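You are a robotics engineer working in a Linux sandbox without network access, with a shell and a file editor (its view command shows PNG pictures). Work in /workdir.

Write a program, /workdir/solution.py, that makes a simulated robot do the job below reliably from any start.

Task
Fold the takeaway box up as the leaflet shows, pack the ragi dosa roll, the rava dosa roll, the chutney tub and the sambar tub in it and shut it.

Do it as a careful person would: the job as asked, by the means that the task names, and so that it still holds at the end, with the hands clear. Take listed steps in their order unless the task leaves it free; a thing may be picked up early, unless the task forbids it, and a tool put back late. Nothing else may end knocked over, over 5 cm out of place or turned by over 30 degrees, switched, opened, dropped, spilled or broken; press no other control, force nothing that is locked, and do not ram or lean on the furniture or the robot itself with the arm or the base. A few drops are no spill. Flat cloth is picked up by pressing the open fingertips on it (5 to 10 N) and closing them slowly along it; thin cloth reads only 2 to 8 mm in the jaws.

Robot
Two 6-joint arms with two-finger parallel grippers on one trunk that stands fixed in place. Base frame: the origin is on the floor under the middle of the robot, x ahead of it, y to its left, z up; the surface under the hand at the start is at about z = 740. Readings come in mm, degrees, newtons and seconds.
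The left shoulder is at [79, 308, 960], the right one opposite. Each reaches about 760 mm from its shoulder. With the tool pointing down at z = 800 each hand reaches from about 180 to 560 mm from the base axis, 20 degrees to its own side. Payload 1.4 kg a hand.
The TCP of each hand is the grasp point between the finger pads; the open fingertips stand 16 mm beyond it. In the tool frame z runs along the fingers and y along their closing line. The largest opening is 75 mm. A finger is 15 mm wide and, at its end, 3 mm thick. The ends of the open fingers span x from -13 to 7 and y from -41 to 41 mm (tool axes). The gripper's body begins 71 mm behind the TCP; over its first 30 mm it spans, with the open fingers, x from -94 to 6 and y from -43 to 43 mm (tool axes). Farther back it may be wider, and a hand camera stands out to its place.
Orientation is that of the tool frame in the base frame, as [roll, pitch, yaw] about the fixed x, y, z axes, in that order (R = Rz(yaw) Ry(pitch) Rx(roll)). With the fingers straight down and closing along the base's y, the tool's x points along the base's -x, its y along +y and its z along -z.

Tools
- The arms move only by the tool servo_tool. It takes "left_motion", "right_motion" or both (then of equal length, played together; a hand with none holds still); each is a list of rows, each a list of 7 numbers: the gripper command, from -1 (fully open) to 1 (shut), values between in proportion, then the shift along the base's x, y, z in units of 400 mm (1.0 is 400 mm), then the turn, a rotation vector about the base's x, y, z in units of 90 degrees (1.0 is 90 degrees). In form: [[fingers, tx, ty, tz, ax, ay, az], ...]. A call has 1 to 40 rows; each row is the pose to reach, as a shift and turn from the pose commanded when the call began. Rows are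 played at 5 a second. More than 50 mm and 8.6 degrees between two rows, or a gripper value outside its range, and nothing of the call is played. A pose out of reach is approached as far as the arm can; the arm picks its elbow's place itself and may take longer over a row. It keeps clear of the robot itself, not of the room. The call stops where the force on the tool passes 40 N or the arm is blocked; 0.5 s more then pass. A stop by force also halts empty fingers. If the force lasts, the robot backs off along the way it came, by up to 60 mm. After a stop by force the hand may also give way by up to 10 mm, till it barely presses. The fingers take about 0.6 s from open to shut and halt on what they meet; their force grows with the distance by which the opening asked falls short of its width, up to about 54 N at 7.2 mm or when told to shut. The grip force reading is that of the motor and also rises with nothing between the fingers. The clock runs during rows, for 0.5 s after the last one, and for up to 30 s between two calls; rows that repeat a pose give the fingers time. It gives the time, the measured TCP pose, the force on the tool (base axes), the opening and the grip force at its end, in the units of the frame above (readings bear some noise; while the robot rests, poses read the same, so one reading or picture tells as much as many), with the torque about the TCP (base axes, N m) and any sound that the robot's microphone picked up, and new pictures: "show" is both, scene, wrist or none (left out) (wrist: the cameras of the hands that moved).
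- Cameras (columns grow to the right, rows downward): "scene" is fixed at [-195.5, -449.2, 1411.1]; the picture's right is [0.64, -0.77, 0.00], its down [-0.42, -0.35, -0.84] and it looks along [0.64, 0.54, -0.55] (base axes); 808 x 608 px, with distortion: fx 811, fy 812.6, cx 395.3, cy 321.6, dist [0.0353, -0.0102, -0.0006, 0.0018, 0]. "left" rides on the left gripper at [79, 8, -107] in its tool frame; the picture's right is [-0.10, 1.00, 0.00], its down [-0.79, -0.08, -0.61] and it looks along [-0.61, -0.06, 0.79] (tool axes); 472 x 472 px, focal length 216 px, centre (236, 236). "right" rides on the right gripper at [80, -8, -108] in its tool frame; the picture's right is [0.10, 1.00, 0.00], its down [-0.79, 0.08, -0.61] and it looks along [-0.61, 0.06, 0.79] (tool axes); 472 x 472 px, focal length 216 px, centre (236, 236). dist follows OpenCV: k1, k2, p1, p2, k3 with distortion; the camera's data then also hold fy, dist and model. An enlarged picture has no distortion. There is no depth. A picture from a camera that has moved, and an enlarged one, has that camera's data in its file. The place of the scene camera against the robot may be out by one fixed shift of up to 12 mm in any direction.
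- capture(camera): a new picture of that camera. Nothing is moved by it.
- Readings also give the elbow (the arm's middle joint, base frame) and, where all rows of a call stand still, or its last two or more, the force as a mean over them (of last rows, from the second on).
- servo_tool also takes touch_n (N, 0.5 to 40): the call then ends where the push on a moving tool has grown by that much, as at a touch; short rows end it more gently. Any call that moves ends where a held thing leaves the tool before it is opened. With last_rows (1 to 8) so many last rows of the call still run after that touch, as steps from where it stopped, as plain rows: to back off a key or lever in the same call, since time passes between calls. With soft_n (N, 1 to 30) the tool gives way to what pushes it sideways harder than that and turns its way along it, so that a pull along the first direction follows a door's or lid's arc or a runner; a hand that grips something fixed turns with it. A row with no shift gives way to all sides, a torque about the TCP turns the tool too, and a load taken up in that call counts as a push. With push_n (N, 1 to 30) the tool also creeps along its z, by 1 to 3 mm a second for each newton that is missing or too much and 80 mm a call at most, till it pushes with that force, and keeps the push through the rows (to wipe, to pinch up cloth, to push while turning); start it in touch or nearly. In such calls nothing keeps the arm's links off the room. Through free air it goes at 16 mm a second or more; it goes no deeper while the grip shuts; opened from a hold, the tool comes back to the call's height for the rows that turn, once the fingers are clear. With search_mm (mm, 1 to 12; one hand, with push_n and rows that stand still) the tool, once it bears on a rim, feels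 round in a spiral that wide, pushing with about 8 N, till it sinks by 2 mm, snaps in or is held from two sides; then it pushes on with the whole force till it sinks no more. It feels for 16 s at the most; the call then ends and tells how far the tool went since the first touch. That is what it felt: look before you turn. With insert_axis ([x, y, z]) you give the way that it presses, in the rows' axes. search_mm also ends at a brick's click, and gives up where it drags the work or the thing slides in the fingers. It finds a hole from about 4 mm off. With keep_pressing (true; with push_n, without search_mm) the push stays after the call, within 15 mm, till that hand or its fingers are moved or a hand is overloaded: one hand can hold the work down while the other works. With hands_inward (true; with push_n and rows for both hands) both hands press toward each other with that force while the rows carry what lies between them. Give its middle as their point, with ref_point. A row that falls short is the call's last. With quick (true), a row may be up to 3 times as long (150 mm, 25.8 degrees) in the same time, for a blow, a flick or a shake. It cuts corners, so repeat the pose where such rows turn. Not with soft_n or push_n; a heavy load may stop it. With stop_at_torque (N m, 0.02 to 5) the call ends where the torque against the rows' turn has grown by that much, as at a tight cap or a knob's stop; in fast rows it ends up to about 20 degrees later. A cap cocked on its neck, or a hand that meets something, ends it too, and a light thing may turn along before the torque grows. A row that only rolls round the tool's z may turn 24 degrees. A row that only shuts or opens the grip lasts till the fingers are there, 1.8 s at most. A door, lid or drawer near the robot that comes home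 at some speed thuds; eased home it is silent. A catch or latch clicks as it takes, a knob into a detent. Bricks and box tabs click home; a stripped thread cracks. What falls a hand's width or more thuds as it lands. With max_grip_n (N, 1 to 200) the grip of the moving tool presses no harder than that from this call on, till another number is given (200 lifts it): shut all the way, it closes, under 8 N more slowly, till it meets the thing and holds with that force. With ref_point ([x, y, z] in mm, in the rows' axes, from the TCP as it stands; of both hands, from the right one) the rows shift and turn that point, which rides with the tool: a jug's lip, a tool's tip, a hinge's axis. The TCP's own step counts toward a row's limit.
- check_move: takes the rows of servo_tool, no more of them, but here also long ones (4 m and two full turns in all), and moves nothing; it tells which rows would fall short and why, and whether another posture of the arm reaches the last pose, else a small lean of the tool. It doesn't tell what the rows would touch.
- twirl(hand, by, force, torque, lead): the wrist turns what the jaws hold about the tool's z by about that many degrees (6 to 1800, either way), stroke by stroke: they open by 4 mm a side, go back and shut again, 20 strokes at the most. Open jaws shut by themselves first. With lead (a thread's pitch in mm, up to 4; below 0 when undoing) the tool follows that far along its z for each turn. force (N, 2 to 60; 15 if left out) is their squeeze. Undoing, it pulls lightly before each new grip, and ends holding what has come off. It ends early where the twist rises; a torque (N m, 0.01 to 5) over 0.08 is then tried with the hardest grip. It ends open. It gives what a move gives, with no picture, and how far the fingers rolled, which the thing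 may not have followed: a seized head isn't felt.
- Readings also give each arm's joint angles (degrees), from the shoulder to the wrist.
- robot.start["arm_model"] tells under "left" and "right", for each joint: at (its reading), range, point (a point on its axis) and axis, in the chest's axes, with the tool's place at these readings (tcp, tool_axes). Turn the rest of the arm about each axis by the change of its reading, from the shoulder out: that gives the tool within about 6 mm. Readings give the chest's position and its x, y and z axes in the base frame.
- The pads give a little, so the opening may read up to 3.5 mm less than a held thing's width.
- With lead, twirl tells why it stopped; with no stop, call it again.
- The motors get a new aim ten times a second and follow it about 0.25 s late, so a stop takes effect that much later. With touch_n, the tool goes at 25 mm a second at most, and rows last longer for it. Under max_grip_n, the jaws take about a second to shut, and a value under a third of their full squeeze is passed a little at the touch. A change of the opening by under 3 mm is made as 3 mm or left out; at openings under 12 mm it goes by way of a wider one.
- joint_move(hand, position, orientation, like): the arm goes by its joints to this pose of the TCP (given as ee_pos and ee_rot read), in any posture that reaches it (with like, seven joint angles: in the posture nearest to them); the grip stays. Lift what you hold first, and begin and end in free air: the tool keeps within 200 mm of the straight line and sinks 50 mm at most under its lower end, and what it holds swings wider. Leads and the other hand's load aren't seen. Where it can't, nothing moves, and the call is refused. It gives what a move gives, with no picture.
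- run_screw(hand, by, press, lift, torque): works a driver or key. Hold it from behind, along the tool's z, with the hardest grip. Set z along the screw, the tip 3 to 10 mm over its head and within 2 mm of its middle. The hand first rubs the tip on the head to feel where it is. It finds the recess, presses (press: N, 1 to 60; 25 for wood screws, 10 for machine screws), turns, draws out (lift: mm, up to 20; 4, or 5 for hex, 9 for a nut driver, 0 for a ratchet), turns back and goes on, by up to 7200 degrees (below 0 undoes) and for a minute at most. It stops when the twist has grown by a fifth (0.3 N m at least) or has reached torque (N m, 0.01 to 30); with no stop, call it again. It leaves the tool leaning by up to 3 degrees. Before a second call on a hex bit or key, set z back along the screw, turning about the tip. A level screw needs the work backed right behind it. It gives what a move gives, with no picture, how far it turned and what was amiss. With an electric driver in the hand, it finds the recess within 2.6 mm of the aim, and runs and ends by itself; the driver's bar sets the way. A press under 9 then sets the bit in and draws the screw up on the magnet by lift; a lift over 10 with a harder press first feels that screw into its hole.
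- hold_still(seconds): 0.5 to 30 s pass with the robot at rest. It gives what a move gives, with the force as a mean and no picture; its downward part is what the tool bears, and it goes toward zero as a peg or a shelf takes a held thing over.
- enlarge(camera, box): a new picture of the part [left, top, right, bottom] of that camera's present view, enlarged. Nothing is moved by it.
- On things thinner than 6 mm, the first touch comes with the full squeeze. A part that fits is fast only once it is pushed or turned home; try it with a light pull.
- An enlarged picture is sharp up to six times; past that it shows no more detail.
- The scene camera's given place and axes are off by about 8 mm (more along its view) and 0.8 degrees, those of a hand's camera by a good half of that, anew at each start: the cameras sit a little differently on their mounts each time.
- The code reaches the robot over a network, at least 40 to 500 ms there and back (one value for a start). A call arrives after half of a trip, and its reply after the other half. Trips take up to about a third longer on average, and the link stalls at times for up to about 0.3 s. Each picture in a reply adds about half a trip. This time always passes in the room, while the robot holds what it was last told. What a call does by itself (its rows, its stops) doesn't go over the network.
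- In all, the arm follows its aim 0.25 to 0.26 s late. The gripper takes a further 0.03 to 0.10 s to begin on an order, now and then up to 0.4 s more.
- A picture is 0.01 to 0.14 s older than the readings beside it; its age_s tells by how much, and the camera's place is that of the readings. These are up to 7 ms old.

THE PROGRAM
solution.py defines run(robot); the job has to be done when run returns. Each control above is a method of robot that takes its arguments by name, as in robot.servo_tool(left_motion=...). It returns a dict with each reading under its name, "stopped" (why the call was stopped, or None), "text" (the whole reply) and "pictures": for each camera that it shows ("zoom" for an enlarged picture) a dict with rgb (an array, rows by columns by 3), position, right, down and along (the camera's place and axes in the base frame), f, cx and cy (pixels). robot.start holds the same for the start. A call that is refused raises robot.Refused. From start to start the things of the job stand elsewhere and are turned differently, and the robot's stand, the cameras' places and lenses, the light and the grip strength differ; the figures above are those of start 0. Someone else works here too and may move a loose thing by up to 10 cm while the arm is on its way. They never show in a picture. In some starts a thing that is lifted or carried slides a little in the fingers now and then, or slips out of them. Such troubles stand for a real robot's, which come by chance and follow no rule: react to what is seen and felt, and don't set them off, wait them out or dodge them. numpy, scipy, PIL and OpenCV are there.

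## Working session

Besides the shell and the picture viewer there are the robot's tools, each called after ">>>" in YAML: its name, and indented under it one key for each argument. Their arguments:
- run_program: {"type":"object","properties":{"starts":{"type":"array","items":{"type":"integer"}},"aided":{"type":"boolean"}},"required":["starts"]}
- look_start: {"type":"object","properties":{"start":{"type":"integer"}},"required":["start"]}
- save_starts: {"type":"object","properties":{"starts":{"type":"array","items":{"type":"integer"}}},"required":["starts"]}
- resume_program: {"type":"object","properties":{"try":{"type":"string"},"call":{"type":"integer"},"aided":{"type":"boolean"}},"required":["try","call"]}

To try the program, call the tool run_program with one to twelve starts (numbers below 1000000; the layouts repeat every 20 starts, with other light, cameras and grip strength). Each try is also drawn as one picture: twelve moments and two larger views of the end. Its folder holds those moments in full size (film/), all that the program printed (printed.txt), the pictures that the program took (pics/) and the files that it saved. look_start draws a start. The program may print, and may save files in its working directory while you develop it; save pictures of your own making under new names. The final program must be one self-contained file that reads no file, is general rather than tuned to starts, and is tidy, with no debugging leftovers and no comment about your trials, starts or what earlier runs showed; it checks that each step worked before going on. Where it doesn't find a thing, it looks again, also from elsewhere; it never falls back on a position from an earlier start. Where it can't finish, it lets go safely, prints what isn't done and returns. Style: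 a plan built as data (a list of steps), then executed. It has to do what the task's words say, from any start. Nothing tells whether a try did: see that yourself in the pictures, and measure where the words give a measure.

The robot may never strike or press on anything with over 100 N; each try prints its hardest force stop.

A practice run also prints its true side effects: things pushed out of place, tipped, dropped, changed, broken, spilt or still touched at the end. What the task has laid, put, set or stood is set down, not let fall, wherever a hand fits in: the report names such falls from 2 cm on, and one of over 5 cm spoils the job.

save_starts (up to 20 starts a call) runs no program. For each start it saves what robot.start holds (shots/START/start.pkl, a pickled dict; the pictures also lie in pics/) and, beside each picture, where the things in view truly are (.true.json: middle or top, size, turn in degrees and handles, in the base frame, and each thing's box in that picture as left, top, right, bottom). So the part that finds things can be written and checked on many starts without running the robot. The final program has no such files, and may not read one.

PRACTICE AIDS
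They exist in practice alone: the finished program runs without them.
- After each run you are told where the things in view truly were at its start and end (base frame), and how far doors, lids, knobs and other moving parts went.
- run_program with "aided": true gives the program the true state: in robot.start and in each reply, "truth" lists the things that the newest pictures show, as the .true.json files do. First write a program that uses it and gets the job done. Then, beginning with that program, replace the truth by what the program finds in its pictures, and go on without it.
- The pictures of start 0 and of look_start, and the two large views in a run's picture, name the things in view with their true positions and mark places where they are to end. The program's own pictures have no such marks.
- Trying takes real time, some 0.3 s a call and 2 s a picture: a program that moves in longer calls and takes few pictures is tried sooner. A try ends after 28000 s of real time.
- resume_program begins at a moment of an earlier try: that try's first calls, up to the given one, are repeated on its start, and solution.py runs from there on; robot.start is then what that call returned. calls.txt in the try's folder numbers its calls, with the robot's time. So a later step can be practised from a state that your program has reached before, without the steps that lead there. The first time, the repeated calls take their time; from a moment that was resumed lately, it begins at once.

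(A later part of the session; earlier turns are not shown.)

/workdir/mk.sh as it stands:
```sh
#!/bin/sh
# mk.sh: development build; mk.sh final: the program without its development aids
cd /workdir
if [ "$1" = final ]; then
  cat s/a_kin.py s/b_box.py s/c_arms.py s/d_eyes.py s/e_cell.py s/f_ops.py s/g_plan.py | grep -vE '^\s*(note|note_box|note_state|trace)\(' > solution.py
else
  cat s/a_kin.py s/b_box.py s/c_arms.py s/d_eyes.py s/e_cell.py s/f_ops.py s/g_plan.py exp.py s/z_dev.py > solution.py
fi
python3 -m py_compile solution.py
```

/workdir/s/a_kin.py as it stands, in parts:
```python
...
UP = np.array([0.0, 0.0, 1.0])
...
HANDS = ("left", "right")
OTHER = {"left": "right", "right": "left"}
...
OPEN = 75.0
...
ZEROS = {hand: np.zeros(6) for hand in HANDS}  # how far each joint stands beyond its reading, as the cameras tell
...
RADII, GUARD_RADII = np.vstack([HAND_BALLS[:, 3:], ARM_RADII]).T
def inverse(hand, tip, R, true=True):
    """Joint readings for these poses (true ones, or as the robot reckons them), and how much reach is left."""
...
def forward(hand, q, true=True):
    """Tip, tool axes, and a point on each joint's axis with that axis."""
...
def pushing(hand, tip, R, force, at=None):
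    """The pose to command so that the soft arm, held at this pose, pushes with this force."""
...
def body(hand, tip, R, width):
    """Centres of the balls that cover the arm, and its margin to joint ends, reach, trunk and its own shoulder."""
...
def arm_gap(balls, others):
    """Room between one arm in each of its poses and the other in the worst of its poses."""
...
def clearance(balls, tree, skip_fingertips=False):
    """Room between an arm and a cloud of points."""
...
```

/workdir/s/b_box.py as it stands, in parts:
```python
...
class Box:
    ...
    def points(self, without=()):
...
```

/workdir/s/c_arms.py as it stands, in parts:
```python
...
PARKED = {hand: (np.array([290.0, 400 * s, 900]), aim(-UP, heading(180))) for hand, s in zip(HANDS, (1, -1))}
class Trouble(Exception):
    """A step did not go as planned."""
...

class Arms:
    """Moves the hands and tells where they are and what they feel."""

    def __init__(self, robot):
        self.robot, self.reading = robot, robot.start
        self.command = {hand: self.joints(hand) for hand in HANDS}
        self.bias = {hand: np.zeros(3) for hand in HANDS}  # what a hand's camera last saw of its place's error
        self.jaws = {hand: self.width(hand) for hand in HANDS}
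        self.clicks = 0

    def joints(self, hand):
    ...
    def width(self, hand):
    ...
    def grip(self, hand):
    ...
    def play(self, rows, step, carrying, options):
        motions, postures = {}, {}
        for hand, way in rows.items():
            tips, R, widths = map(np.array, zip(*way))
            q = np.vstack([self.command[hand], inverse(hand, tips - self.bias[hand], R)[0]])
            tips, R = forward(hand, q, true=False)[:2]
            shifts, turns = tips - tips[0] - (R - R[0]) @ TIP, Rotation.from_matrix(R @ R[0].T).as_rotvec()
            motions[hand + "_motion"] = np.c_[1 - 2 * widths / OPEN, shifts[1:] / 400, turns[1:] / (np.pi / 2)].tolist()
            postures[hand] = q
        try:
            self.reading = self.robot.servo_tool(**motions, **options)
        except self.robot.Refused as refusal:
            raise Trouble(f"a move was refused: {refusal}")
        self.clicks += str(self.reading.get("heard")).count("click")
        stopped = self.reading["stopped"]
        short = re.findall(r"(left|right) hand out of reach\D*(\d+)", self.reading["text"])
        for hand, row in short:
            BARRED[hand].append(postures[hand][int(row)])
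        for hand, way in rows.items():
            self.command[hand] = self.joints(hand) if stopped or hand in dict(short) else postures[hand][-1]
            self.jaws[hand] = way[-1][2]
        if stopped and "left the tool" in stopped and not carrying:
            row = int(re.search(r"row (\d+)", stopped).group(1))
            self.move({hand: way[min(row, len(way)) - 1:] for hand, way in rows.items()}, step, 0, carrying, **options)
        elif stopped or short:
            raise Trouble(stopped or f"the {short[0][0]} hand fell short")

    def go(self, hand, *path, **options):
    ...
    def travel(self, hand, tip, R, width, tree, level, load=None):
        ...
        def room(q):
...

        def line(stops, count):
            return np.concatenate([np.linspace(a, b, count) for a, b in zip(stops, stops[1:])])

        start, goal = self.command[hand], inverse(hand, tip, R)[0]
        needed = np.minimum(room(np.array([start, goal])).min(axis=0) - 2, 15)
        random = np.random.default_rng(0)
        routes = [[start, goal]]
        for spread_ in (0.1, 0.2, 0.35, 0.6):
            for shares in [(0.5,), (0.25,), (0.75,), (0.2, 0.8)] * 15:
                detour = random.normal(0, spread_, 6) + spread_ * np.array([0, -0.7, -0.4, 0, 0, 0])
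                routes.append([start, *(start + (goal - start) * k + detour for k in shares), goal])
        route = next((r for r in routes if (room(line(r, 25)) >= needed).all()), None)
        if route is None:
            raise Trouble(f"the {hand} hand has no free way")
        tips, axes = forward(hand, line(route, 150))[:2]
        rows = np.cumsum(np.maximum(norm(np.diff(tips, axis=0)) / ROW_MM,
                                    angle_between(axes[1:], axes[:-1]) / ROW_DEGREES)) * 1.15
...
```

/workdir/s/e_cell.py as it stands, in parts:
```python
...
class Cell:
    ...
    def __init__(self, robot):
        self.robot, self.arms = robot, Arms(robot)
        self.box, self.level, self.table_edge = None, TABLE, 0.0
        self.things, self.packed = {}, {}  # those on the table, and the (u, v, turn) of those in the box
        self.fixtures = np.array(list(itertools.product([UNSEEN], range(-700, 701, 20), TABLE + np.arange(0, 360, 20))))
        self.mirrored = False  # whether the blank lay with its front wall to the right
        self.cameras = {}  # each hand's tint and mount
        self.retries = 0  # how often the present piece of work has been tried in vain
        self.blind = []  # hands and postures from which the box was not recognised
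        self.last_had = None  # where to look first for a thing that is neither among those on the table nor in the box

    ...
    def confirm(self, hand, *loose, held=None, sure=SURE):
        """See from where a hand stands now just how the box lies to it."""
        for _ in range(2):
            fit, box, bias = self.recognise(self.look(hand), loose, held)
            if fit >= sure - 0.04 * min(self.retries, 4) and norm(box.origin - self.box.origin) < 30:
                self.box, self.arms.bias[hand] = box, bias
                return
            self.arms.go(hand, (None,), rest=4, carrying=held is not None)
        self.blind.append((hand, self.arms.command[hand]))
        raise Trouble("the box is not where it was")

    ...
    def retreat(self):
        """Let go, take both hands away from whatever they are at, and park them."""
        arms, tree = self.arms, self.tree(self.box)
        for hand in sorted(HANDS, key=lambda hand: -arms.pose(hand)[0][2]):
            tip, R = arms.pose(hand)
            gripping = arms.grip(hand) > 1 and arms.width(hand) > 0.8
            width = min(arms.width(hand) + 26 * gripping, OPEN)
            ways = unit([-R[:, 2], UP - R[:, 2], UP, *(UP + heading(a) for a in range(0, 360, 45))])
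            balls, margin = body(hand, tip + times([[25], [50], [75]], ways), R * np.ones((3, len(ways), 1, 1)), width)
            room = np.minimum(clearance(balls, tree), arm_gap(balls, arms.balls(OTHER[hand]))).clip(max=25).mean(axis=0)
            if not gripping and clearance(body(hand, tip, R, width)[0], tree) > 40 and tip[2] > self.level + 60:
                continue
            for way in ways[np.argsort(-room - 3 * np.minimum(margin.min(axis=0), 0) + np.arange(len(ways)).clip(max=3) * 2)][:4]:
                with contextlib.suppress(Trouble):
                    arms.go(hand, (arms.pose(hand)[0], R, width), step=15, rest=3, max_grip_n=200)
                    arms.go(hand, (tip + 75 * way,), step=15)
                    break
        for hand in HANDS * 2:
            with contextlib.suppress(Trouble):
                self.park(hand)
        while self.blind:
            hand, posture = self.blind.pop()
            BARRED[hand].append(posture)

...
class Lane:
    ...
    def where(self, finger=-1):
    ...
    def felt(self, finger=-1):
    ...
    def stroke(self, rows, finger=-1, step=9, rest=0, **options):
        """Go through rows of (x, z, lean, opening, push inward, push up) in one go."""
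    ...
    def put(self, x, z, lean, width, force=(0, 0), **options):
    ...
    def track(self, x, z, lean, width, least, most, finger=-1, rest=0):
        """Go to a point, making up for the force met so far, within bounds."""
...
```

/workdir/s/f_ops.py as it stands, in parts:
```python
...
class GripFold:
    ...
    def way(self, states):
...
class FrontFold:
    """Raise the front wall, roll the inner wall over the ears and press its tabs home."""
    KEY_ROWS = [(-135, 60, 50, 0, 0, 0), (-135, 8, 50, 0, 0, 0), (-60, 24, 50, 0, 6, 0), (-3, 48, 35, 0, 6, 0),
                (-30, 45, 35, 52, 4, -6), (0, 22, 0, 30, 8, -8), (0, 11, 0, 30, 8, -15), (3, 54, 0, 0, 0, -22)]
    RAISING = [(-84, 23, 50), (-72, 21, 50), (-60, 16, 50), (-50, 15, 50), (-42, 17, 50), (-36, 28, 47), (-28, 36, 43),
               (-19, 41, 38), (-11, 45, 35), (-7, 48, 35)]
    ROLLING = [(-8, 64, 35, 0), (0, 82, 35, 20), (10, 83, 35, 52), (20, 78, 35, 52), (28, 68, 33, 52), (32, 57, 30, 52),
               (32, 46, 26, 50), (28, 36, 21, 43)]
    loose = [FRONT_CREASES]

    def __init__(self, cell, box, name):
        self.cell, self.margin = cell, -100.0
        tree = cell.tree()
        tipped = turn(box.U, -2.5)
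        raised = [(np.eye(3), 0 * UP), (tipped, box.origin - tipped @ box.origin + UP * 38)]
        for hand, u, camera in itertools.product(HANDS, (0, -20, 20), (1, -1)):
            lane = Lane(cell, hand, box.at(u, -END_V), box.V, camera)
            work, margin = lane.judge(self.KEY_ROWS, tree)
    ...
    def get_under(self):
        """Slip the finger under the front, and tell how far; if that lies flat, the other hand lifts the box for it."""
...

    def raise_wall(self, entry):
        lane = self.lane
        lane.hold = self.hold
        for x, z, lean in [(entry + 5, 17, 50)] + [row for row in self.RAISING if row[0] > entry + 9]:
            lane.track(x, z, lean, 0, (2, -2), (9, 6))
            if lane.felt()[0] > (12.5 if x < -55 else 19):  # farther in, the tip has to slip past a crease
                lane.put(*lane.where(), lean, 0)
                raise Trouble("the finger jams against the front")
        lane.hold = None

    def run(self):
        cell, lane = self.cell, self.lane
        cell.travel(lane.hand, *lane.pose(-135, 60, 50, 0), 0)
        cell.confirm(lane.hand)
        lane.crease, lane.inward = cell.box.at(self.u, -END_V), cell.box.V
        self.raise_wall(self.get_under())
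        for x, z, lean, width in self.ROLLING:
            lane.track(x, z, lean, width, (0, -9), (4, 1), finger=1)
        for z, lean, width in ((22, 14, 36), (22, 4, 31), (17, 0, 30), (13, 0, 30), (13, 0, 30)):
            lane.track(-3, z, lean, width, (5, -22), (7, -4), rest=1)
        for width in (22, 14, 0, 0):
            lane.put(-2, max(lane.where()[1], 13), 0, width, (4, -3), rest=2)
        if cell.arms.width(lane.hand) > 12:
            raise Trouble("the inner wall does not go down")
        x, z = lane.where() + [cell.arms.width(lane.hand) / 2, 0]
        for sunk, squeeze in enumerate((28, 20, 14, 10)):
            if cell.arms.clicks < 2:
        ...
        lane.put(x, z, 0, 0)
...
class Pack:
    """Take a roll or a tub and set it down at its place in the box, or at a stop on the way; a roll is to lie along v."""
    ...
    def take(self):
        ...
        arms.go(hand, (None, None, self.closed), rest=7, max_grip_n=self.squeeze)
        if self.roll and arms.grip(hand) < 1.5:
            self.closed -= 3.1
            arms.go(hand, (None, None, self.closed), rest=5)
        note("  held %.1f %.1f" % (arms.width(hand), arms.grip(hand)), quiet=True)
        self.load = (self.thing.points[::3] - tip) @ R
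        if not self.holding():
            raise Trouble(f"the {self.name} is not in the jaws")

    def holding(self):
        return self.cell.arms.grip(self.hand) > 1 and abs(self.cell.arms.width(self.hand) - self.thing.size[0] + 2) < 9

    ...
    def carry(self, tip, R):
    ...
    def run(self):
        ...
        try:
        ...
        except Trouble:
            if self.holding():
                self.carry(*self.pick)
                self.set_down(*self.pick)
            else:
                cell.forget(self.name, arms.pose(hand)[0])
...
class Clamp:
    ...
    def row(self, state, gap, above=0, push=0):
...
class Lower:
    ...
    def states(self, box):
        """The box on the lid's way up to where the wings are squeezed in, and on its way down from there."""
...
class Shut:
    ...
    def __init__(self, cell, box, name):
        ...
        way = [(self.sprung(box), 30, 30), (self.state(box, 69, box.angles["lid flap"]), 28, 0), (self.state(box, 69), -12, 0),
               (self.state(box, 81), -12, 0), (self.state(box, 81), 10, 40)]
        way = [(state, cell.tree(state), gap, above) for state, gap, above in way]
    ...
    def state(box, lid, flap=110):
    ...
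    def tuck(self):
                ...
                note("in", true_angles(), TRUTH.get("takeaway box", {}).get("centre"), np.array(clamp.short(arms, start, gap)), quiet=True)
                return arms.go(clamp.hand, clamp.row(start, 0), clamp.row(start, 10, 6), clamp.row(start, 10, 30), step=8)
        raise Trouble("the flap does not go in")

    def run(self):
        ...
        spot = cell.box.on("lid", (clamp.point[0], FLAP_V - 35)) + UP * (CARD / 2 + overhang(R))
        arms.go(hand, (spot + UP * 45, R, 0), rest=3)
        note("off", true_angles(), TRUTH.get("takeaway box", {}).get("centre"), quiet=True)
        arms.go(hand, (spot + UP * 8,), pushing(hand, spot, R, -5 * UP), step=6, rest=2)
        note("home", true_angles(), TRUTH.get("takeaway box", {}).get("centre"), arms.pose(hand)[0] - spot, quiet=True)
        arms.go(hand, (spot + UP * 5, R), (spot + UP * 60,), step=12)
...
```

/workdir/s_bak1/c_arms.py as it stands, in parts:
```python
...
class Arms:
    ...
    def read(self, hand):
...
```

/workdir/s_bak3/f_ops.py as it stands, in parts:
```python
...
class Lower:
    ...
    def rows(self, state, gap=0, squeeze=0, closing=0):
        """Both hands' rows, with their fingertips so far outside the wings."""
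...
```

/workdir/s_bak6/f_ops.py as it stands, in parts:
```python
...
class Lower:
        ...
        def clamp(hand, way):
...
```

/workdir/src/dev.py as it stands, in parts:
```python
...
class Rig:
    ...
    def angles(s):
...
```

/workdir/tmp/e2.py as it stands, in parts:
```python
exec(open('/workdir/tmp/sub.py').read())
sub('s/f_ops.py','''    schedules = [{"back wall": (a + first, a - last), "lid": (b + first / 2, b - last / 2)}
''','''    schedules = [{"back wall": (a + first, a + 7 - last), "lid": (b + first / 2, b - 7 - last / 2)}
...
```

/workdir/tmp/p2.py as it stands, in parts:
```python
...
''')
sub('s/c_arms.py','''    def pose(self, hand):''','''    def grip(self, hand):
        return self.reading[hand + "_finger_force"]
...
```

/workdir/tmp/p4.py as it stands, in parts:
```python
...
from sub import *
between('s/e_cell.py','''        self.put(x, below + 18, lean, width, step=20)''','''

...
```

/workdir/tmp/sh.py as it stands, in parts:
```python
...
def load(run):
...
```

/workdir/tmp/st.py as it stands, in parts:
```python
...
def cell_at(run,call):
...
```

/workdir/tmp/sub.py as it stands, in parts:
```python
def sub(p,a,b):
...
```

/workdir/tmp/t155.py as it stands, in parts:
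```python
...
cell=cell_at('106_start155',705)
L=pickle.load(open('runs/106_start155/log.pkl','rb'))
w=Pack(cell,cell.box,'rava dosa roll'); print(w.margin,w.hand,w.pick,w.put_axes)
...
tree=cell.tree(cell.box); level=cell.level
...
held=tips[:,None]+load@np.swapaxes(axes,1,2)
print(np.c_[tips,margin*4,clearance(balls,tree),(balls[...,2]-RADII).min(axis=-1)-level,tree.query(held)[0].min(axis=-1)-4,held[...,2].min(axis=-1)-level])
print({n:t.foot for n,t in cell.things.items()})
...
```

```bash
cd /workdir; cat tmp/sub.py; cp -r s s_bak11; cat > tmp/e1.py <<'E'
exec(open('/workdir/tmp/sub.py').read())
sub('s/c_arms.py','''        for hand, way in rows.items():
            self.command[hand] = self.joints(hand) if stopped or hand in dict(short) else postures[hand][-1]
            self.jaws[hand] = way[-1][2]
''','''        for hand, way in rows.items():
            self.command[hand], self.jaws[hand] = postures[hand][-1], way[-1][2]
        for hand in HANDS if stopped else dict(short):  # a stop lets both arms go slack, moving or not
            self.command[hand] = self.joints(hand)
''')
sub('s/c_arms.py','''        def line(stops, count):
            return np.concatenate([np.linspace(a, b, count) for a, b in zip(stops, stops[1:])])

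        start, goal = self.command[hand], inverse(hand, tip, R)[0]
        needed = np.minimum(room(np.array([start, goal])).min(axis=0) - 2, 15)
        random = np.random.default_rng(0)
        routes = [[start, goal]]
        for spread_ in (0.1, 0.2, 0.35, 0.6):
            for shares in [(0.5,), (0.25,), (0.75,), (0.2, 0.8)] * 15:
                detour = random.normal(0, spread_, 6) + spread_ * np.array([0, -0.7, -0.4, 0, 0, 0])
                routes.append([start, *(start + (goal - start) * k + detour for k in shares), goal])
        route = next((r for r in routes if (room(line(r, 25)) >= needed).all()), None)
        if route is None:
            raise Trouble(f"the {hand} hand has no free way")
        tips, axes = forward(hand, line(route, 150))[:2]
''','''        route = find_route(self.command[hand], inverse(hand, tip, R)[0], room)
        if route is None:
            raise Trouble(f"the {hand} hand has no free way")
        tips, axes = forward(hand, np.linspace(route[:-1], route[1:], 4, axis=1).reshape(-1, 6))[:2]
''')
sub('s/c_arms.py','''class Arms:
''','''def find_route(start, goal, room):
    """Postures from one to another with room to spare: by one detour, or else by bending the best route further."""
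    needed = np.minimum(room(np.array([start, goal])).min(axis=0) - 2, 15)
    random, shares = np.random.default_rng(0), np.linspace(0, 1, 81)
    best = straight = start + np.outer(shares, goal - start)
    least = np.maximum(needed - room(best), 0).sum()
    for attempt, size in enumerate(np.r_[np.repeat((0.1, 0.2, 0.35, 0.6), 50), np.tile((0.04, 0.08, 0.16, 0.3), 200)]):
        if not least:
            return best
        first, last = ((0.5, 0.5), (0.25, 0.25), (0.75, 0.75), (0.2, 0.8))[attempt % 4]
        if attempt >= 200:
            first, last = np.sort(random.uniform(0.12, 0.88, 2))
        detour = size * (random.normal(size=6) + [0, -0.7, -0.4, 0, 0, 0])
        route = (straight if attempt < 200 else best) + np.outer(np.interp(shares, (0, first, last, 1), (0, 1, 1, 0)), detour)
        lack = np.maximum(needed - room(route), 0).sum()
        if lack < least:
            best, least = route, lack
    return None


class Arms:
''')
sub('s/f_ops.py','''        if self.roll and arms.grip(hand) < 1.5:
            self.closed -= 3.1
''','''        while self.roll and arms.grip(hand) < 1.7 and self.closed > 22:  # on its side, a roll is narrower
            self.closed -= 3.1
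''')
sub('s/f_ops.py','''        if not self.holding():
            raise Trouble(f"the {self.name} is not in the jaws")
''','''        if not self.holding():
            arms.go(hand, (None, None, self.opening), rest=4, max_grip_n=200)
            raise Trouble(f"the {self.name} is not in the jaws")
''')
sub('s/f_ops.py','''abs(self.cell.arms.width(self.hand) - self.thing.size[0] + 2) < 9''','''abs(self.cell.arms.width(self.hand) - self.thing.size[0] + 3) < 10''')
sub('s/f_ops.py','''            if self.holding():
                self.carry(*self.pick)
''','''            if self.holding():
                cell.unfit.append((hand, inverse(hand, tip + UP * 70, R)[0]))
                self.carry(*self.pick)
''')
sub('s/e_cell.py','''        self.blind = []  # hands and postures from which the box was not recognised''','''        self.unfit = []  # hands and postures that have just failed to serve''')
sub('s/e_cell.py','''self.blind.append(''','''self.unfit.append(''')
sub('s/e_cell.py','''        while self.blind:
            hand, posture = self.blind.pop()''','''        while self.unfit:
            hand, posture = self.unfit.pop()''')
sub('s/f_ops.py','''                return arms.go(clamp.hand, clamp.row(start, 0), clamp.row(start, 10, 6), clamp.row(start, 10, 30), step=8)
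''','''                return arms.go(clamp.hand, clamp.row(start, 0), clamp.row(start, 10, 6), clamp.row(start, 12, 30),
                               clamp.row(high, 22, 36), step=8)
''')
sub('s/f_ops.py','''        arms.go(hand, (spot + UP * 45, R, 0), rest=3)
''','''        arms.go(hand, (spot + UP * 80, R), (None, None, 0), rest=3)  # the jaws shut well clear of the lid's edge
''')
sub('s/f_ops.py','''        arms.go(hand, (spot + UP * 8,), pushing(hand, spot, R, -5 * UP), step=6, rest=2)
''','''        arms.go(hand, (spot + UP * 8,), pushing(hand, spot, R, -5 * UP), step=7, rest=2)
''')
E
python3 tmp/e1.py; grep -n blind s/*.py
```

```text
def sub(p,a,b):
    p='/workdir/'+p; s=open(p).read(); assert s.count(a)==1,(p,a,s.count(a)); open(p,'w').write(s.replace(a,b))
def between(p,a,b,new):
    p='/workdir/'+p; s=open(p).read(); assert s.count(a)==1,(p,a,s.count(a)); i=s.index(a); j=s.index(b,i) if b else len(s); open(p,'w').write(s[:i]+new+s[j:])
```

```bash
cd /workdir; grep -E "lane|survey|arrange front" runs/086_start139/detail.txt | awk -F'[=\\]]' '$2>604 && $2<665' | sed -E 's/(lbe|rbe)=[0-9()-]+ ?//g' | cut -c1-150; cat tmp/mkexp.sh; cat tmp/dry.sh
```

```text
[325 t=605]    lane -39,32 F17,-1 fw=39 iw=14 lfe=88 ls=90 rfe=51 rs=53 wt=17
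[326 t=606]    lane -17,41 F7,1 fw=64 iw=14 lfe=88 ls=90 rfe=72 rs=54 wt=12
[327 t=606]    lane -10,44 F6,3 fw=74 iw=14 lfe=89 ls=90 rfe=80 rs=54 wt=12
[328 t=607]    lane -7,48 F6,3 fw=79 iw=14 lfe=89 ls=90 rfe=83 rs=56 wt=12
[329 t=608]    lane -10,61 F4,3 fw=77 iw=14 lfe=89 ls=90 rfe=82 rs=58 wt=12
[330 t=610]    lane -1,80 F3,3 fw=81 iw=14 lfe=89 ls=90 rfe=85 rs=61 wt=14
[331 t=611]    lane 12,86 F3,-0 fw=83 iw=21 lfe=89 ls=90 rfe=86 rs=67 wt=20
[332 t=612]    lane 21,82 F5,-4 fw=87 iw=25 lfe=89 ls=90 rfe=94 rs=69 wt=23
[333 t=613]    lane 31,73 F5,-7 fw=90 iw=32 lfe=90 ls=90 rfe=101 rs=75 wt=33
[334 t=614]    lane 35,67 F9,-16 fw=92 iw=45 lfe=117 ls=89 rfe=105 rs=77 wt=34
[335 t=615]    lane 37,63 F13,-25 fw=92 iw=55 lfe=152 ls=89 rfe=106 rs=78 wt=31
[336 t=617]    lane 37,57 F12,-29 fw=92 iw=59 lfe=153 ls=89 rfe=107 rs=80 wt=32
[355 t=653] survey [386.  50. 179.] [-7.1  5.6  2.3] [0.85, 0.89, 0.82, 0.88] fw=47 wt=3(16) iw=51(32) rs=82 rfe=89(80) ls=91 llw=-3(0) lfe=86(89) 
[355 t=653] arrange front wall [385.9  49.6 179.3] 29 None
#!/bin/sh
# mkexp.sh RUN CALL FIRST_STEP [N_STEPS] : exp.py that goes on from a saved state
cat > /workdir/exp.py <<E


def run(robot):
    cell = Cell(robot)
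    restore(cell, [s for n, _, s in pickle.load(open("/workdir/runs/$1/states.pkl", "rb")) if n == $2][0])
    try:
        index = $3
        while index < min(len(PLAN), $3 + ${4:-99}):
            index = carry_out(cell, index)
    except Trouble as trouble:
        print("stopped", trouble)
        cell.retreat()
E
/workdir/mk.sh
#!/bin/bash
# dry.sh N... : dry runs on two cores
cd /workdir; export OMP_NUM_THREADS=1 OPENBLAS_NUM_THREADS=1
printf "%s\n" "$@" | xargs -P2 -I{} sh -c 'python3 tmp/fake.py {} > tmp/dry{}.txt 2>&1'
for i in "$@"; do grep -v "^peak" tmp/dry$i.txt | sed 's/ *LOW MARGIN \(.\)[a-z]* \(-[0-9]*\) \[[^]]*\]//g; s/Not done:.*//; s/The box is folded, packed and shut./OK/' | tr '\n' ' ' | cut -c1-650; echo; done
```

```bash
cd /workdir; cat runs/086_start139/printed.txt | cut -c1-600; grep -E "lane|survey|arrange|confirm" runs/086_start139/detail.txt | awk -F'[=\\]]' '$2>480 && $2<606' | sed -E 's/(lbe|rbe)=[0-9()-]+ ?//g' | cut -c1-170 | grep -vE "lane -13"
```

```text
158s rs 91 (90) | 260s ls 89 (89) | 320s lfe 86 (88) | 369s rfe 87 (7) | 429s lbe 88 (88) | 496s rbe 32 (32) | 550s rbe 91 (90) | front wall: stopped in row 2 (left hand): the force on the tool passed its limit at 46 N (the readings are from after the stop); the commanded pose is now the measured one
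653s fw 18 (50) | front wall: the box is not where it was
698s fw 14 (50) | 833s fw 43 (51) | 968s fw 19 (24) | front wall: stopped in row 2 (right hand): the force on the tool passed its limit at 40 N (the readings are from after the stop); the commanded pose is now the measured one
1066s fw 21 (26) | 1177s fw 21 (26) | 1289s fw 24 (27) | 1400s fw 25 (29) | Stopped, as it did not come out as it should. Not done: roll the front wall over the ears; raise the back wall and the lid; fold the lid's wings; fold the lid's flap; pack the ragi dosa roll; pack the rava dosa roll; pack the chutney tub; pack the sambar tub; lower the lid, wings inside; shut the lid, flap inside
[263 t=496] survey [385.  59. 180.] [-9.4  7.3  1.7] [0.87, 0.9] rs=92 rfe=87(7) ls=91 llw=-3(0) lfe=86 
[263 t=496] arrange right back ear [384.6  59.3 179.7] 28 None
[265 t=500] confirm [380.  56. 180.] [-14.2   3.9   1.7] [0.89] [0.1 0.2 0.  0.4 0.3 1.2] rs=91 rfe=87(7) ls=91 llw=-3 lfe=86 
[270 t=509] confirm [387.  59. 180.] [-6.6  7.4  2.1] [0.82] [ 0.1 -0.5  0.  -0.7 -0.3  1.8] rs=91 rfe=87(7) ls=91 llw=-3 lfe=86 
[286 t=550] survey [386.  59. 180.] [-8.4  8.2  1.7] [0.87, 0.89] rs=91 rfe=88(7) ls=91 llw=-3(0) lfe=86 
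[286 t=550] arrange front wall [385.6  59.2 179.7] 30 None
[288 t=553] confirm [376.  57. 179.] [-18.2   5.7   1.4] [0.8] [-0.1  0.   0.2  0.9  0.2  4.6] rs=91 rfe=88(7) ls=92 llw=-3 lfe=86 
[305 t=574] confirm [389.  60. 180.] [-5.5  9.   1.6] [0.77] [ 0.  -0.3 -0.  -1.1 -0.3 -0.3] rs=91 rfe=88(7) ls=91 llw=-3 lfe=86 
[309 t=581]    lane -99,8 F2,1 lfe=88 ls=90 rfe=7 rs=82
[314 t=590] confirm [388.  59. 180.] [-5.4  7.7  1.7] [0.62] [-0.8 -0.1 -0.   0.1  0.1 -5.5] rs=91 rfe=88(7) ls=91 llw=-3 lfe=86 
[318 t=597]    lane -98,12 F5,2 fw=3 iw=11 lfe=88 ls=90 rfe=8 rs=79 wt=11
[319 t=598]    lane -89,20 F9,1 fw=2 iw=19 lfe=88 ls=90 rfe=8 rs=78 wt=17
[320 t=599]    lane -75,21 F12,-0 fw=2 iw=29 lfe=88 ls=90 rfe=8 rs=76 wt=21
[321 t=600]    lane -66,11 F12,1 fw=2 iw=31 lfe=88 ls=90 rfe=8 rs=74 wt=23
[322 t=601]    lane -62,10 F18,-3 iw=30 lfe=88 ls=90 rfe=7 rs=74 wt=26
[323 t=602]    lane -58,4 F16,-1 fw=2 iw=32 lfe=88 ls=90 rfe=8 rs=72 wt=28
[324 t=603]    lane -57,10 F16,4 fw=7 iw=30 lfe=88 ls=90 rfe=14 rs=57 wt=30
[325 t=605]    lane -39,32 F17,-1 fw=39 iw=14 lfe=88 ls=90 rfe=51 rs=53 wt=17
```

```bash
cd /workdir; cat > tmp/e2.py <<'E'
exec(open('/workdir/tmp/sub.py').read())
sub('s/f_ops.py','''               (32, 46, 26, 50), (28, 36, 21, 43)]
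''','''               (32, 46, 26, 50), (28, 36, 21, 43)]
    STRADDLING = [(-4, 44, 35, 62), (-4, 36, 30, 54), (-4, 28, 26, 48), (-4, 22, 21, 43)]
''')
sub('s/f_ops.py','''    def raise_wall(self, entry):
        lane = self.lane
        lane.hold = self.hold
        for x, z, lean in [(entry + 5, 17, 50)] + [row for row in self.RAISING if row[0] > entry + 9]:
            lane.track(x, z, lean, 0, (2, -2), (9, 6))
            if lane.felt()[0] > (12.5 if x < -55 else 19):  # farther in, the tip has to slip past a crease
                lane.put(*lane.where(), lean, 0)
''','''    def raise_wall(self, entry, width):
        lane = self.lane
        lane.hold = self.hold
        if width:
            lane.stroke([(entry - 10, 42, 50, opening, 0, 0) for opening in (0, width)], step=15, rest=2)
        for x, z, lean in [(entry + 5, 17, 50)] + [row for row in self.RAISING if row[0] > entry + 9]:
            lane.track(x, z, lean, width, (2, -2), (9, 6))
            if lane.felt()[0] > (12.5 if x < -55 else 19):  # farther in, the tip has to slip past a crease
                lane.put(*lane.where(), lean, width)
''')
sub('s/f_ops.py','''        self.raise_wall(self.get_under())
        for x, z, lean, width in self.ROLLING:
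            lane.track(x, z, lean, width, (0, -9), (4, 1), finger=1)
''','''        if cell.box.angles["wall top"] + cell.box.angles["inner wall"] < 60:
            self.raise_wall(self.get_under(), 0)
            for row in self.ROLLING:
                lane.track(*row, (0, -9), (4, 1), finger=1)
        else:  # a front that has been rolled before falls back unless the outer finger stays on it
            self.raise_wall(self.get_under(), OPEN)
            for row in self.STRADDLING:
                lane.track(*row, (3, -9), (7, 1))
''')
sub('s/f_ops.py','''            lane.put(-2, max(lane.where()[1], 13), 0, width, (4, -3), rest=2)
''','''            with contextlib.suppress(Trouble):  # the jolt as the tabs scrape past the floor may stop a move
                lane.put(-2, max(lane.where()[1], 13), 0, width, (4, -3), rest=2)
''')
sub('s/f_ops.py','''(self.state(box, 81), 10, 40)]''','''(self.state(box, 81), 5, 70)]''')
E
python3 tmp/e2.py; ./mk.sh; cat tmp/fake.py | head -60; python3 - <<'E'
import pickle
for n,t,s in pickle.load(open('/workdir/runs/106_start140/states.pkl','rb')): print(n,t,end='; ')
E
sed -n 497,501p runs/106_start140/calls.txt
```

```text
"""offline dry run: ideal arms, box follows the program's expectations"""
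import sys,pickle,time,json,glob,os
sys.path.insert(0,'/workdir/tmp'); os.chdir('/workdir')
src=open('/workdir/solution.py').read(); G={}; exec(src,G); globals().update({k:v for k,v in G.items() if not k.startswith('__')})
from lay2 import truth
def known(i):
    """what the robot saw of this layout in its latest run"""
    for f in sorted(glob.glob('runs/*/states.pkl'))[::-1]:
        if int(f.split('start')[1].split('/')[0])%20==i:
            S=pickle.load(open(f,'rb'))
            if S and S[0][1].startswith('stand the') : return S[0][2]
class Fake:
    class Refused(Exception): pass
    def __init__(s,i):
        s.start=pickle.load(open(f'shots/{i}/start.pkl','rb')); s.r=dict(s.start); s.T=truth(i); s.calls=0; s.i=i
    def servo_tool(s,**k):
        r=dict(s.r); s.calls+=1
        for h in HANDS:
            m=k.get(h+'_motion')
            if not m: continue
            m=np.array(m); assert len(m)<=40
            P=np.vstack([[0,0,0],m[:,1:4]*400]); Rr=Rotation.from_rotvec(np.vstack([[0,0,0],m[:,4:]*np.pi/2]))
            assert norm(np.diff(P,axis=0)).max()<=50 and np.degrees((Rr[1:]*Rr[:-1].inv()).magnitude()).max()<=8.6
            R0=Rotation.from_euler('xyz',r[h+'_ee_rot'],degrees=True); Rs=(Rr*R0).as_matrix(); tips=r[h+'_ee_pos']+P+Rs@TIP
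            mg=body(h,tips,Rs,0)[1][1:].min()
            if mg<-3: print(' LOW MARGIN',h,round(mg),tips[-1],end='')
            r[h+'_ee_pos']=r[h+'_ee_pos']+P[-1]; r[h+'_ee_rot']=(Rr[-1]*R0).as_euler('xyz',degrees=True)
            if 'max_grip_n' in k: s.least={4.5:27,9:56}.get(k['max_grip_n'],2); s.h=h
            r[h+'_width']=max(s.least if getattr(s,'h',0)==h else 2,(1-m[-1,0])*37.5)
            r[h+'_finger_force']=5.0*(r[h+'_width']>(1-m[-1,0])*37.5+0.3)
        r['t']+=len(m if m is not None else k['left_motion'])/5+.8; r['text']=''; r['stopped']=None; r.pop('truth',None); s.r=r; return r
def explore(cell,offset):
    T=cell.robot.T; b=T['takeaway box']; k=known(cell.robot.i)
    if k:
        restore(cell,k)
        for z in ZEROS.values(): z[:]=0
    else:
        cell.box=Box(*b['centre'][:2],b['yaw'],740); cell.fixtures=np.array([[2000.,0,0]]); cell.table_edge=150; print('(no leaflet)',end='')
        for n in PLACES: cell.things[n]=Thing(n,*T[n]['centre'][:2],T[n]['yaw'],740+4*('roll' in n))
        a,c=cell.things['ragi dosa roll'],cell.things['rava dosa roll']; cell.things['platter']=Thing('platter',*((a.foot+c.foot)/2)[:2],a.yaw,740)
    cell.park()
def spot_(cell,name,views,least=0):
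    w=cell.work; cell.things[name]=w.thing; return True
_take=Pack.take
def take(w): w.cell.work=w; _take(w)
_prun=Pack.run
def prun(w):
    _prun(w)
    if w.stop is None: w.cell.packed[w.name]=(*PLACES[w.name],0)
    else: print('STAGED',w.stop,end=' '); w.cell.things[w.name]=Thing(w.name,*w.stop[:2],0,740)
Pack.take,Pack.run=take,prun
Cell.explore=explore; Cell.spot=spot_; Cell.look=lambda *a:type('V',(),{'eye':np.array([0,0,2000.])}); Cell.survey=Cell.confirm=lambda *a,**k:None
G['trace']=lambda *a:0; SideFold.lift=SideFold.pry=lambda *a:True
Lane.feel_table=lambda s,x,l,w:s.put(x,0,l,w)
def note_(*w,quiet=False,same_line=False):
    if w[0]=='arrange': print(AB(w[1] or 'N O N E'),'%.0f'%w[3],*(['->%.0f,%.0f,%.0f'%tuple(w[4])] if w[4] is not None else []),end=' | ',flush=True)
G['note']=note_
if __name__=='__main__':
  for i in map(int,sys.argv[1:]):
    t=time.time(); f=Fake(i); print(f'== {i}',end=' ')
29 stand the side walls up; 96 stand the side walls up; 160 fold the four ears in; 184 fold the four ears in; 208 fold the four ears in; 233 fold the four ears in; 257 fold the four ears in; 280 fold the four ears in; 308 fold the four ears in; 349 fold the four ears in; 381 fold the four ears in; 413 roll the front wall over the ears; 499 roll the front wall over the ears; 581 roll the front wall over the ears; 664 roll the front wall over the ears; 754 roll the front wall over the ears; 835 roll the front wall over the ears; 902 roll the front wall over the ears; 982 roll the front wall over the ears; 497 942.3 s capture
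498 947.5 s servo_tool
499 948.3 s servo_tool
500 954.6 s servo_tool
501 954.7 s capture
```

```bash
cd /workdir; cat > tmp/t155b.py <<'E'
exec(open('/workdir/tmp/t155.py').read().split("print(np.c_")[0])
L=pickle.load(open('runs/106_start155/log.pkl','rb'))
def room(q):
    tips, axes = forward(hand, q)[:2]
    balls, margin = body(hand, tips, axes, 28)
    free = np.minimum(clearance(balls, tree), (balls[..., 2] - RADII).min(axis=-1) - level)
    held = tips[:, None] + load @ np.swapaxes(axes, 1, 2)
    free = np.minimum(free, np.minimum(tree.query(held)[0] - 4, held[..., 2] - level).min(axis=-1))
    return np.stack([margin * 4, arm_gap(balls, other) * 2, free], axis=-1)
for k in range(5):
    s=a+np.random.default_rng(k).normal(0,0.01,6); t=time.time(); r=find_route(s,b,room); print(time.time()-t, r is not None and (room(r).min(axis=0), forward(hand,r)[0][::10].round().astype(int).tolist()))
E
python3 tmp/t155b.py | tail -5; time tmp/dry.sh 0 15 3 8
```

```text
2.7387688159942627 (array([ 87.7, 385.7,  10.2]), [[509, -481, 794], [538, -401, 897], [529, -313, 1002], [482, -230, 1100], [399, -162, 1184], [289, -118, 1247], [164, -103, 1285], [337, -23, 1092], [348, 6, 824]])
2.641122341156006 (array([ 86.8, 385.7,   6.2]), [[513, -479, 789], [542, -398, 895], [533, -311, 1001], [484, -228, 1100], [401, -161, 1184], [290, -117, 1248], [164, -102, 1285], [337, -23, 1092], [348, 6, 824]])
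2.5930192470550537 (array([ 84.6, 385.7,  12.2]), [[521, -480, 797], [547, -398, 902], [535, -310, 1008], [485, -228, 1106], [400, -160, 1189], [289, -117, 1251], [163, -102, 1287], [338, -22, 1093], [348, 6, 824]])
2.7123608589172363 (array([ 87. , 385.7,  20.2]), [[519, -475, 805], [543, -393, 908], [530, -307, 1011], [480, -225, 1107], [395, -159, 1188], [286, -117, 1250], [161, -103, 1286], [336, -23, 1094], [348, 6, 824]])
2.625539541244507 (array([ 90.8, 385.7,   7.9]), [[503, -486, 792], [534, -405, 895], [527, -317, 999], [481, -233, 1097], [399, -164, 1181], [290, -119, 1245], [165, -103, 1284], [337, -24, 1092], [348, 6, 824]])
== 0 rs 24 ->370,100,158 | rs 18 | ls 14 ->350,100,160 |rfe 30 | lfe 25 | lfe 30 |lbe 22 | lbe 24 | rbe 16 ->390,240,180 | rbe 17 ->390,20,150 | fw 15 ->350,20,160 | fw 19 | fw 19 | fw 19 | fw 19 | fw 19 | fw 19 | fw 19 | bw 16 ->370,200,170 | llw 14 ->365,0,280 | rlw 15 ->365,40,260 | lf 18 | rdr 25 | rdr 28 | ct 37 | st 30 | l 20 ->365,0,268 | l 18 | OK    calls 786 cpu 59 

== 15 rs 19 ->410,20,192 | rs 24 | ls 15 ->350,60,170 |lbe 33 ->390,40,180 | lfe 31 | rfe 30 | rfe 30 | rbe 20 | rbe 24 | fw 24 ->390,40,170 | fw 28 | fw 28 | fw 28 | fw 28 | fw 28 | fw 28 | fw 28 | bw 26 ->390,100,180 | rlw 17 ->365,0,260 | llw 15 ->365,-40,280 | lf 18 | rdr 25 | rdr 28 | ct 47 | st 25 | l 20 ->365,0,268 | l 18 | OK    calls 756 cpu 63 

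== 3 ls 22 |rs 23 ->370,80,160 | rfe 33 | lbe 28 | lbe 29 | lfe 16 ->350,80,160 |rbe 15 ->390,140,180 | rbe 25 | fw 28 | fw 28 | fw 28 | fw 28 | fw 28 | fw 28 | fw 28 | fw 28 | bw 34 | llw 14 ->365,0,280 | rlw 15 ->365,40,260 | lf 18 | rdr 25 | rdr 28 | ct 10 | st 25 | l 20 ->365,0,268 | l 18 | OK    calls 749 cpu 233 

== 8 ls 28 ->390,-40,17 | ls 33 | rs 15 ->350,-60,10 |rbe 33 ->390,-40,0 | rfe 31 | lfe 30 | lfe 30 | lbe 20 | lbe 24 | fw 24 ->390,-40,-10 | fw 28 | fw 28 | fw 28 | fw 28 | fw 28 | fw 28 | fw 28 | bw 26 ->390,-100,0 | llw 17 ->365,0,-80 | rlw 17 ->365,40,-100 | lf 18 |rdr 25 | rdr 28 | ct 44 | st 30 | l 20 ->365,0,-88 | l 18 | OK    calls 756 cpu 60 

real	4m52.878s
user	6m47.784s
sys	0m3.598s
```

```bash
cd /workdir; cat > tmp/carries.py <<'E'
import pickle,numpy as np,glob,sys,re
for f in sorted(sum((glob.glob(f'/workdir/runs/{b}_*/log.pkl') for b in sys.argv[1:]),[])):
    L=pickle.load(open(f,'rb'))
    D=open(f.replace('log.pkl','detail.txt')).read().split('\n')
    T=lambda l: float(l.split('t=')[1].split(']')[0])
    o=f[14:26]
    for i,l in enumerate(D):
        if ']   held ' in l:
            t0=T(l); t1=T([x for x in D[i+1:] if ']   at ' in x or 'survey' in x or 'confirm' in x][0])
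            z=[max(w[0][2] for w in list(rows.values())[0]) for rows,r in L if t0<r['t']<=t1+0.5 and r[list(rows)[0]+'_finger_force']>1]
            o+=f" {max(z+[0])-740:.0f}({t1-t0:.0f}s)"
    print(o)
E
python3 tmp/carries.py 086 106
```

```text
086_start100 103(5s) 356(9s) 234(6s) 112(5s)
086_start104 356(10s) 100(7s) 111(5s) 110(5s)
086_start112 329(8s) 320(9s) 314(10s) 228(7s)
086_start115 110(5s) 367(9s) 116(5s) 375(9s)
086_start118 90(5s) 106(5s) 357(9s) 371(9s)
086_start122 286(11s) 204(9s) 112(5s) 84(4s)
086_start123 107(4s) 112(4s) 94(7s) 221(7s)
086_start127 81(9s) 657(14s) 353(10s) 231(7s) 303(11s)
086_start129 105(6s) 110(5s) 364(11s) 530(12s) 309(8s)
086_start133 307(9s) 357(9s) 375(8s) 462(8s)
086_start137 94(5s) 130(6s) 95(4s) 207(5s)
086_start139
106_start140
106_start141 105(5s) 95(7s) 366(12s) 83(4s)
106_start143 -740(34s) 113(4s) 124(6s) 205(10s) 116(5s)
106_start145 91(6s) 102(7s) 90(4s) 219(6s)
106_start146 105(4s) 109(4s) 250(7s) 91(6s)
106_start148 103(5s) 101(7s) 373(9s) 205(5s)
106_start150 386(8s) 406(9s) 115(4s) 79(7s) 113(5s)
106_start151 102(5s) 54(41s) 81(37s) 90(5s) 87(5s) 115(11s)
106_start154 277(7s) 281(7s) 85(5s) 85(5s)
106_start155 320(12s) 84(7s) 84(7s) 84(7s) 84(8s) 84(8s) 84(8s) 84(8s)
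106_start156 108(4s) 117(4s) 86(4s) 114(10s)
106_start159 98(4s) 147(7s) 51(37s) 184(4s) 252(6s) 142(6s)
```

```bash
cd /workdir; cat > tmp/mkroutes.py <<'E'
exec(open('/workdir/tmp/st.py').read())
out=[]
for f in sorted(glob.glob('runs/106_*')+glob.glob('runs/086_*')):
    run=f[5:]; seen=set()
    for n,tag,s in states(run):
        if tag.startswith('pack') and tag not in seen:
            seen.add(tag); name=tag[9:]; cell=cell_at(run,n)
            try: w=Pack(cell,cell.box,name)
            except KeyError: continue
            if w.margin<5: continue
            hand=w.hand
            tip=w.goal(cell.box)+w.put_axes@w.pick[1].T@(w.pick[0]-w.thing.foot)
            a=inverse(hand,w.pick[0]+UP*40,w.pick[1])[0]; b=inverse(hand,tip+UP*70,w.put_axes)[0]
            load=(w.thing.points[::3]-w.pick[0])@w.pick[1]
            cell.things.pop(name,None) if 0 else None
            out.append((run,name,hand,a,b,load,cell.tree(cell.box).data,w.thing.points,{h:z.copy() for h,z in ZEROS.items()},w.thing.size[0]))
pickle.dump(out,open('tmp/routes.pkl','wb')); print(len(out))
E
time python3 tmp/mkroutes.py; grep -n "def forget" -A4 s/e_cell.py; grep -n "class Thing" -A22 s/d_eyes.py
```

```text
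84
39:    def forget(self, name, place):
40-        self.things.pop(name, None), self.packed.pop(name, None)
41-        self.last_had = np.r_[place[:2], TABLE]
42-
43-    def clutter(self, *without):
378:class Thing:
379-    """A roll, a tub or the platter: where it lies; a roll's length is square to its yaw."""
380-
381-    def __init__(self, name, x, y, yaw, bottom):
382-        self.size, self.yaw, self.foot = np.array(LOOKS[name][0], float), yaw, np.array([x, y, bottom])
383-        local = np.array(list(itertools.product(*(np.linspace(-s / 2, s / 2, int(s / 12) + 2) for s in self.size))))
384-        if "tub" in name:
385-            local[:, :2] *= np.minimum(1, self.size[0] / 2 / (norm(local[:, :2]) + 1e-6))[:, None]
386-        self.points = self.foot + UP * self.size[2] / 2 + local @ turn(UP, yaw).T
387-
388-
389-def spot(name, views, taken):
390-    """Where the pictures show a thing, as (x, y, yaw), and how surely."""
391-    size, height, marks = LOOKS[name]
392-    pairs = [(from_above(views, lambda view: sum(k * view.like(colour) for colour, k in weights.items()), TABLE + height),
393-              stencil(size[1] * 0.6 + 25, shape)) for weights, shape in marks]
394-    pose, score = match(pairs, [0] if size is TUB else range(0, 180, 8), taken)
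395-    return (pose, score) if size is TUB else match(pairs, pose[2] + np.arange(-6, 6.1, 1.5), taken)
396-
397-
398-def read_table(views, taken):
399-    """The x of the table's near edge, and points on whatever stands up behind the things that are known."""
400-    table = from_above(views, lambda view: view.like("table"), TABLE) > 0.4
real	0m46.399s
user	0m44.555s
sys	0m1.276s
```

```bash
cd /workdir; cat > tmp/routes.py <<'E'
exec(open('/workdir/tmp/st.py').read())
def v2(start, goal, room, sizes=(0.05,0.1,0.2), bias=1.0, n=0):
    needed = np.minimum(room(np.array([start, goal])).min(axis=0) - 2, 15)
    random, shares = np.random.default_rng(0), np.linspace(0, 1, 81)
    best = straight = start + np.outer(shares, goal - start)
    least = np.maximum(needed - room(best), 0).sum()
    for attempt in range(1000):
        if not least:
            return best
        first, last = np.sort(random.uniform(0.12, 0.88, 2))
        size=random.uniform(0.02, 0.1+attempt/1200)
        detour = size * (random.normal(size=6) + bias*np.array([0, -0.7, -0.4, 0, 0, 0]))
        route = straight+(best-straight)*random.choice((1,1,1,0.8,0)) + np.outer(np.interp(shares, (0, first, last, 1), (0, 1, 1, 0)), detour)
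        lack = np.maximum(needed - room(route), 0).sum()
        if lack < least:
            best, least = route, lack
    return None
if __name__=='__main__':
  res=[]
  for run,name,hand,a,b,load,pts,own,Z,w in pickle.load(open('tmp/routes.pkl','rb'))[int(sys.argv[1])::2]:
    for h in HANDS: ZEROS[h][:]=Z[h]
    tree=cKDTree(pts[cKDTree(own).query(pts)[0]>1e-6]); level=740; other=body(OTHER[hand],*PARKED[OTHER[hand]],OPEN)[0]
    N=[0]
    def room(q):
        N[0]+=1
        tips, axes = forward(hand, q)[:2]
        balls, margin = body(hand, tips, axes, w)
        free = np.minimum(clearance(balls, tree), (balls[..., 2] - RADII).min(axis=-1) - level)
        held = tips[:, None] + load @ np.swapaxes(axes, 1, 2)
        free = np.minimum(free, np.minimum(tree.query(held)[0] - 4, held[..., 2] - level).min(axis=-1))
        return np.stack([margin * 4, arm_gap(balls, other) * 2, free], axis=-1)
    o=[]
    for fn in (find_route,v2):
        N[0]=0; r=fn(a,b,room); o+=[-1 if r is None else forward(hand,r)[0][:,2].max()-740,N[0]]
    res.append(o)
    if o[1]>3: print(run,name[:4],np.round(o).astype(int),end='; ')
  print(); print(np.mean(res,axis=0))
E
export OMP_NUM_THREADS=1; (python3 tmp/routes.py 0 > tmp/r0.txt & python3 tmp/routes.py 1 > tmp/r1.txt; wait); cat tmp/r0.txt tmp/r1.txt | sed 's/_start//g'
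```

```text
086100 ragi [102  22 184  25]; 086100 chut [413 105 218  19]; 086104 ragi [108   9 225  31]; 086104 chut [113  13 150  13]; 086112 ragi [610 118 715  41]; 086112 samb [592 107 180  15]; 086115 rava [260  58 492  34]; 086115 samb [292  58 125  15]; 086118 rava [108   9 161  13]; 086118 samb [468 115 331  18]; 086122 rava [183 117 575 168]; 086123 rava [113  22 136  23]; 086123 samb [274  58 137  15]; 086127 rava [457 115 663  62]; 086127 samb [302 186 339  19]; 086129 rava [111   9 137  23]; 086129 samb [394 105 323  18]; 086133 rava [454 122 586 320]; 086133 samb [461  81 243  18]; 086137 rava [105  22 131  15]; 086137 samb [172  55 131  15]; 106141 rava [412 122 670 159]; 106143 rava [159 117 333  34]; 106143 samb [115  22 151  13]; 106145 rava [591 118 746 170]; 106145 samb [220  69 132  15]; 106146 rava [113  13 155  13]; 106146 samb [ 93   9 144  13]; 106148 rava [102 130 572  83]; 106148 samb [255  58 133  15]; 106150 rava [455 122 756  45]; 106154 ragi [238  58 405  23]; 106155 ragi [149 117 770 171]; 106156 ragi [111  22 160  25]; 106159 ragi [100  22 137  25]; 106159 chut [169 117 196  15]; 
[235.4  62.9 294.5  42.1]
086100 rava [401 122 757  62]; 086100 samb [112  13 145  13]; 086104 rava [438 122 692  73]; 086104 samb [110  22 147  13]; 086112 rava [515 122 896 170]; 086115 ragi [111  22 277  23]; 086115 chut [120  71 149  13]; 086118 ragi [96  9 83  6]; 086118 chut [406 105 309  18]; 086122 ragi [153 117 381 325]; 086122 chut [113  22 155  13]; 086123 ragi [108  13 149  13]; 086123 chut [185  54 201  13]; 086127 ragi [547 204 676  79]; 086127 chut [412 105 157  15]; 086129 ragi [107  22 142  15]; 086129 chut [626 165 375  18]; 086133 ragi [464 177 160 106]; 086133 chut [ 86 108 193  15]; 086137 ragi [102  13 120  15]; 086137 chut [ 95   9 154  13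]; 106141 chut [411 105 318  18]; 106143 ragi [115  22  92  12]; 106143 chut [162  54 132  13]; 106145 ragi [556 118 624  49]; 106146 ragi [107  13 149  13]; 106146 chut [418 105 152  13]; 106148 ragi [109  22  98  22]; 106148 chut [ 90 108 194  15]; 106150 ragi [517 177 783  68]; 106150 chut [116  13 152  13]; 106151 rava [159 117 690  65]; 106151 samb [90 15 87 12]; 106154 rava [165 117 450  37]; 106155 rava [544 177 651 170]; 106156 rava [121  22  91  12]; 106156 samb [182  62  87  12]; 106159 rava [111  22 135  15]; 106159 samb [145   5 158   4]; 
[230.9  69.  278.7  38.3]
```

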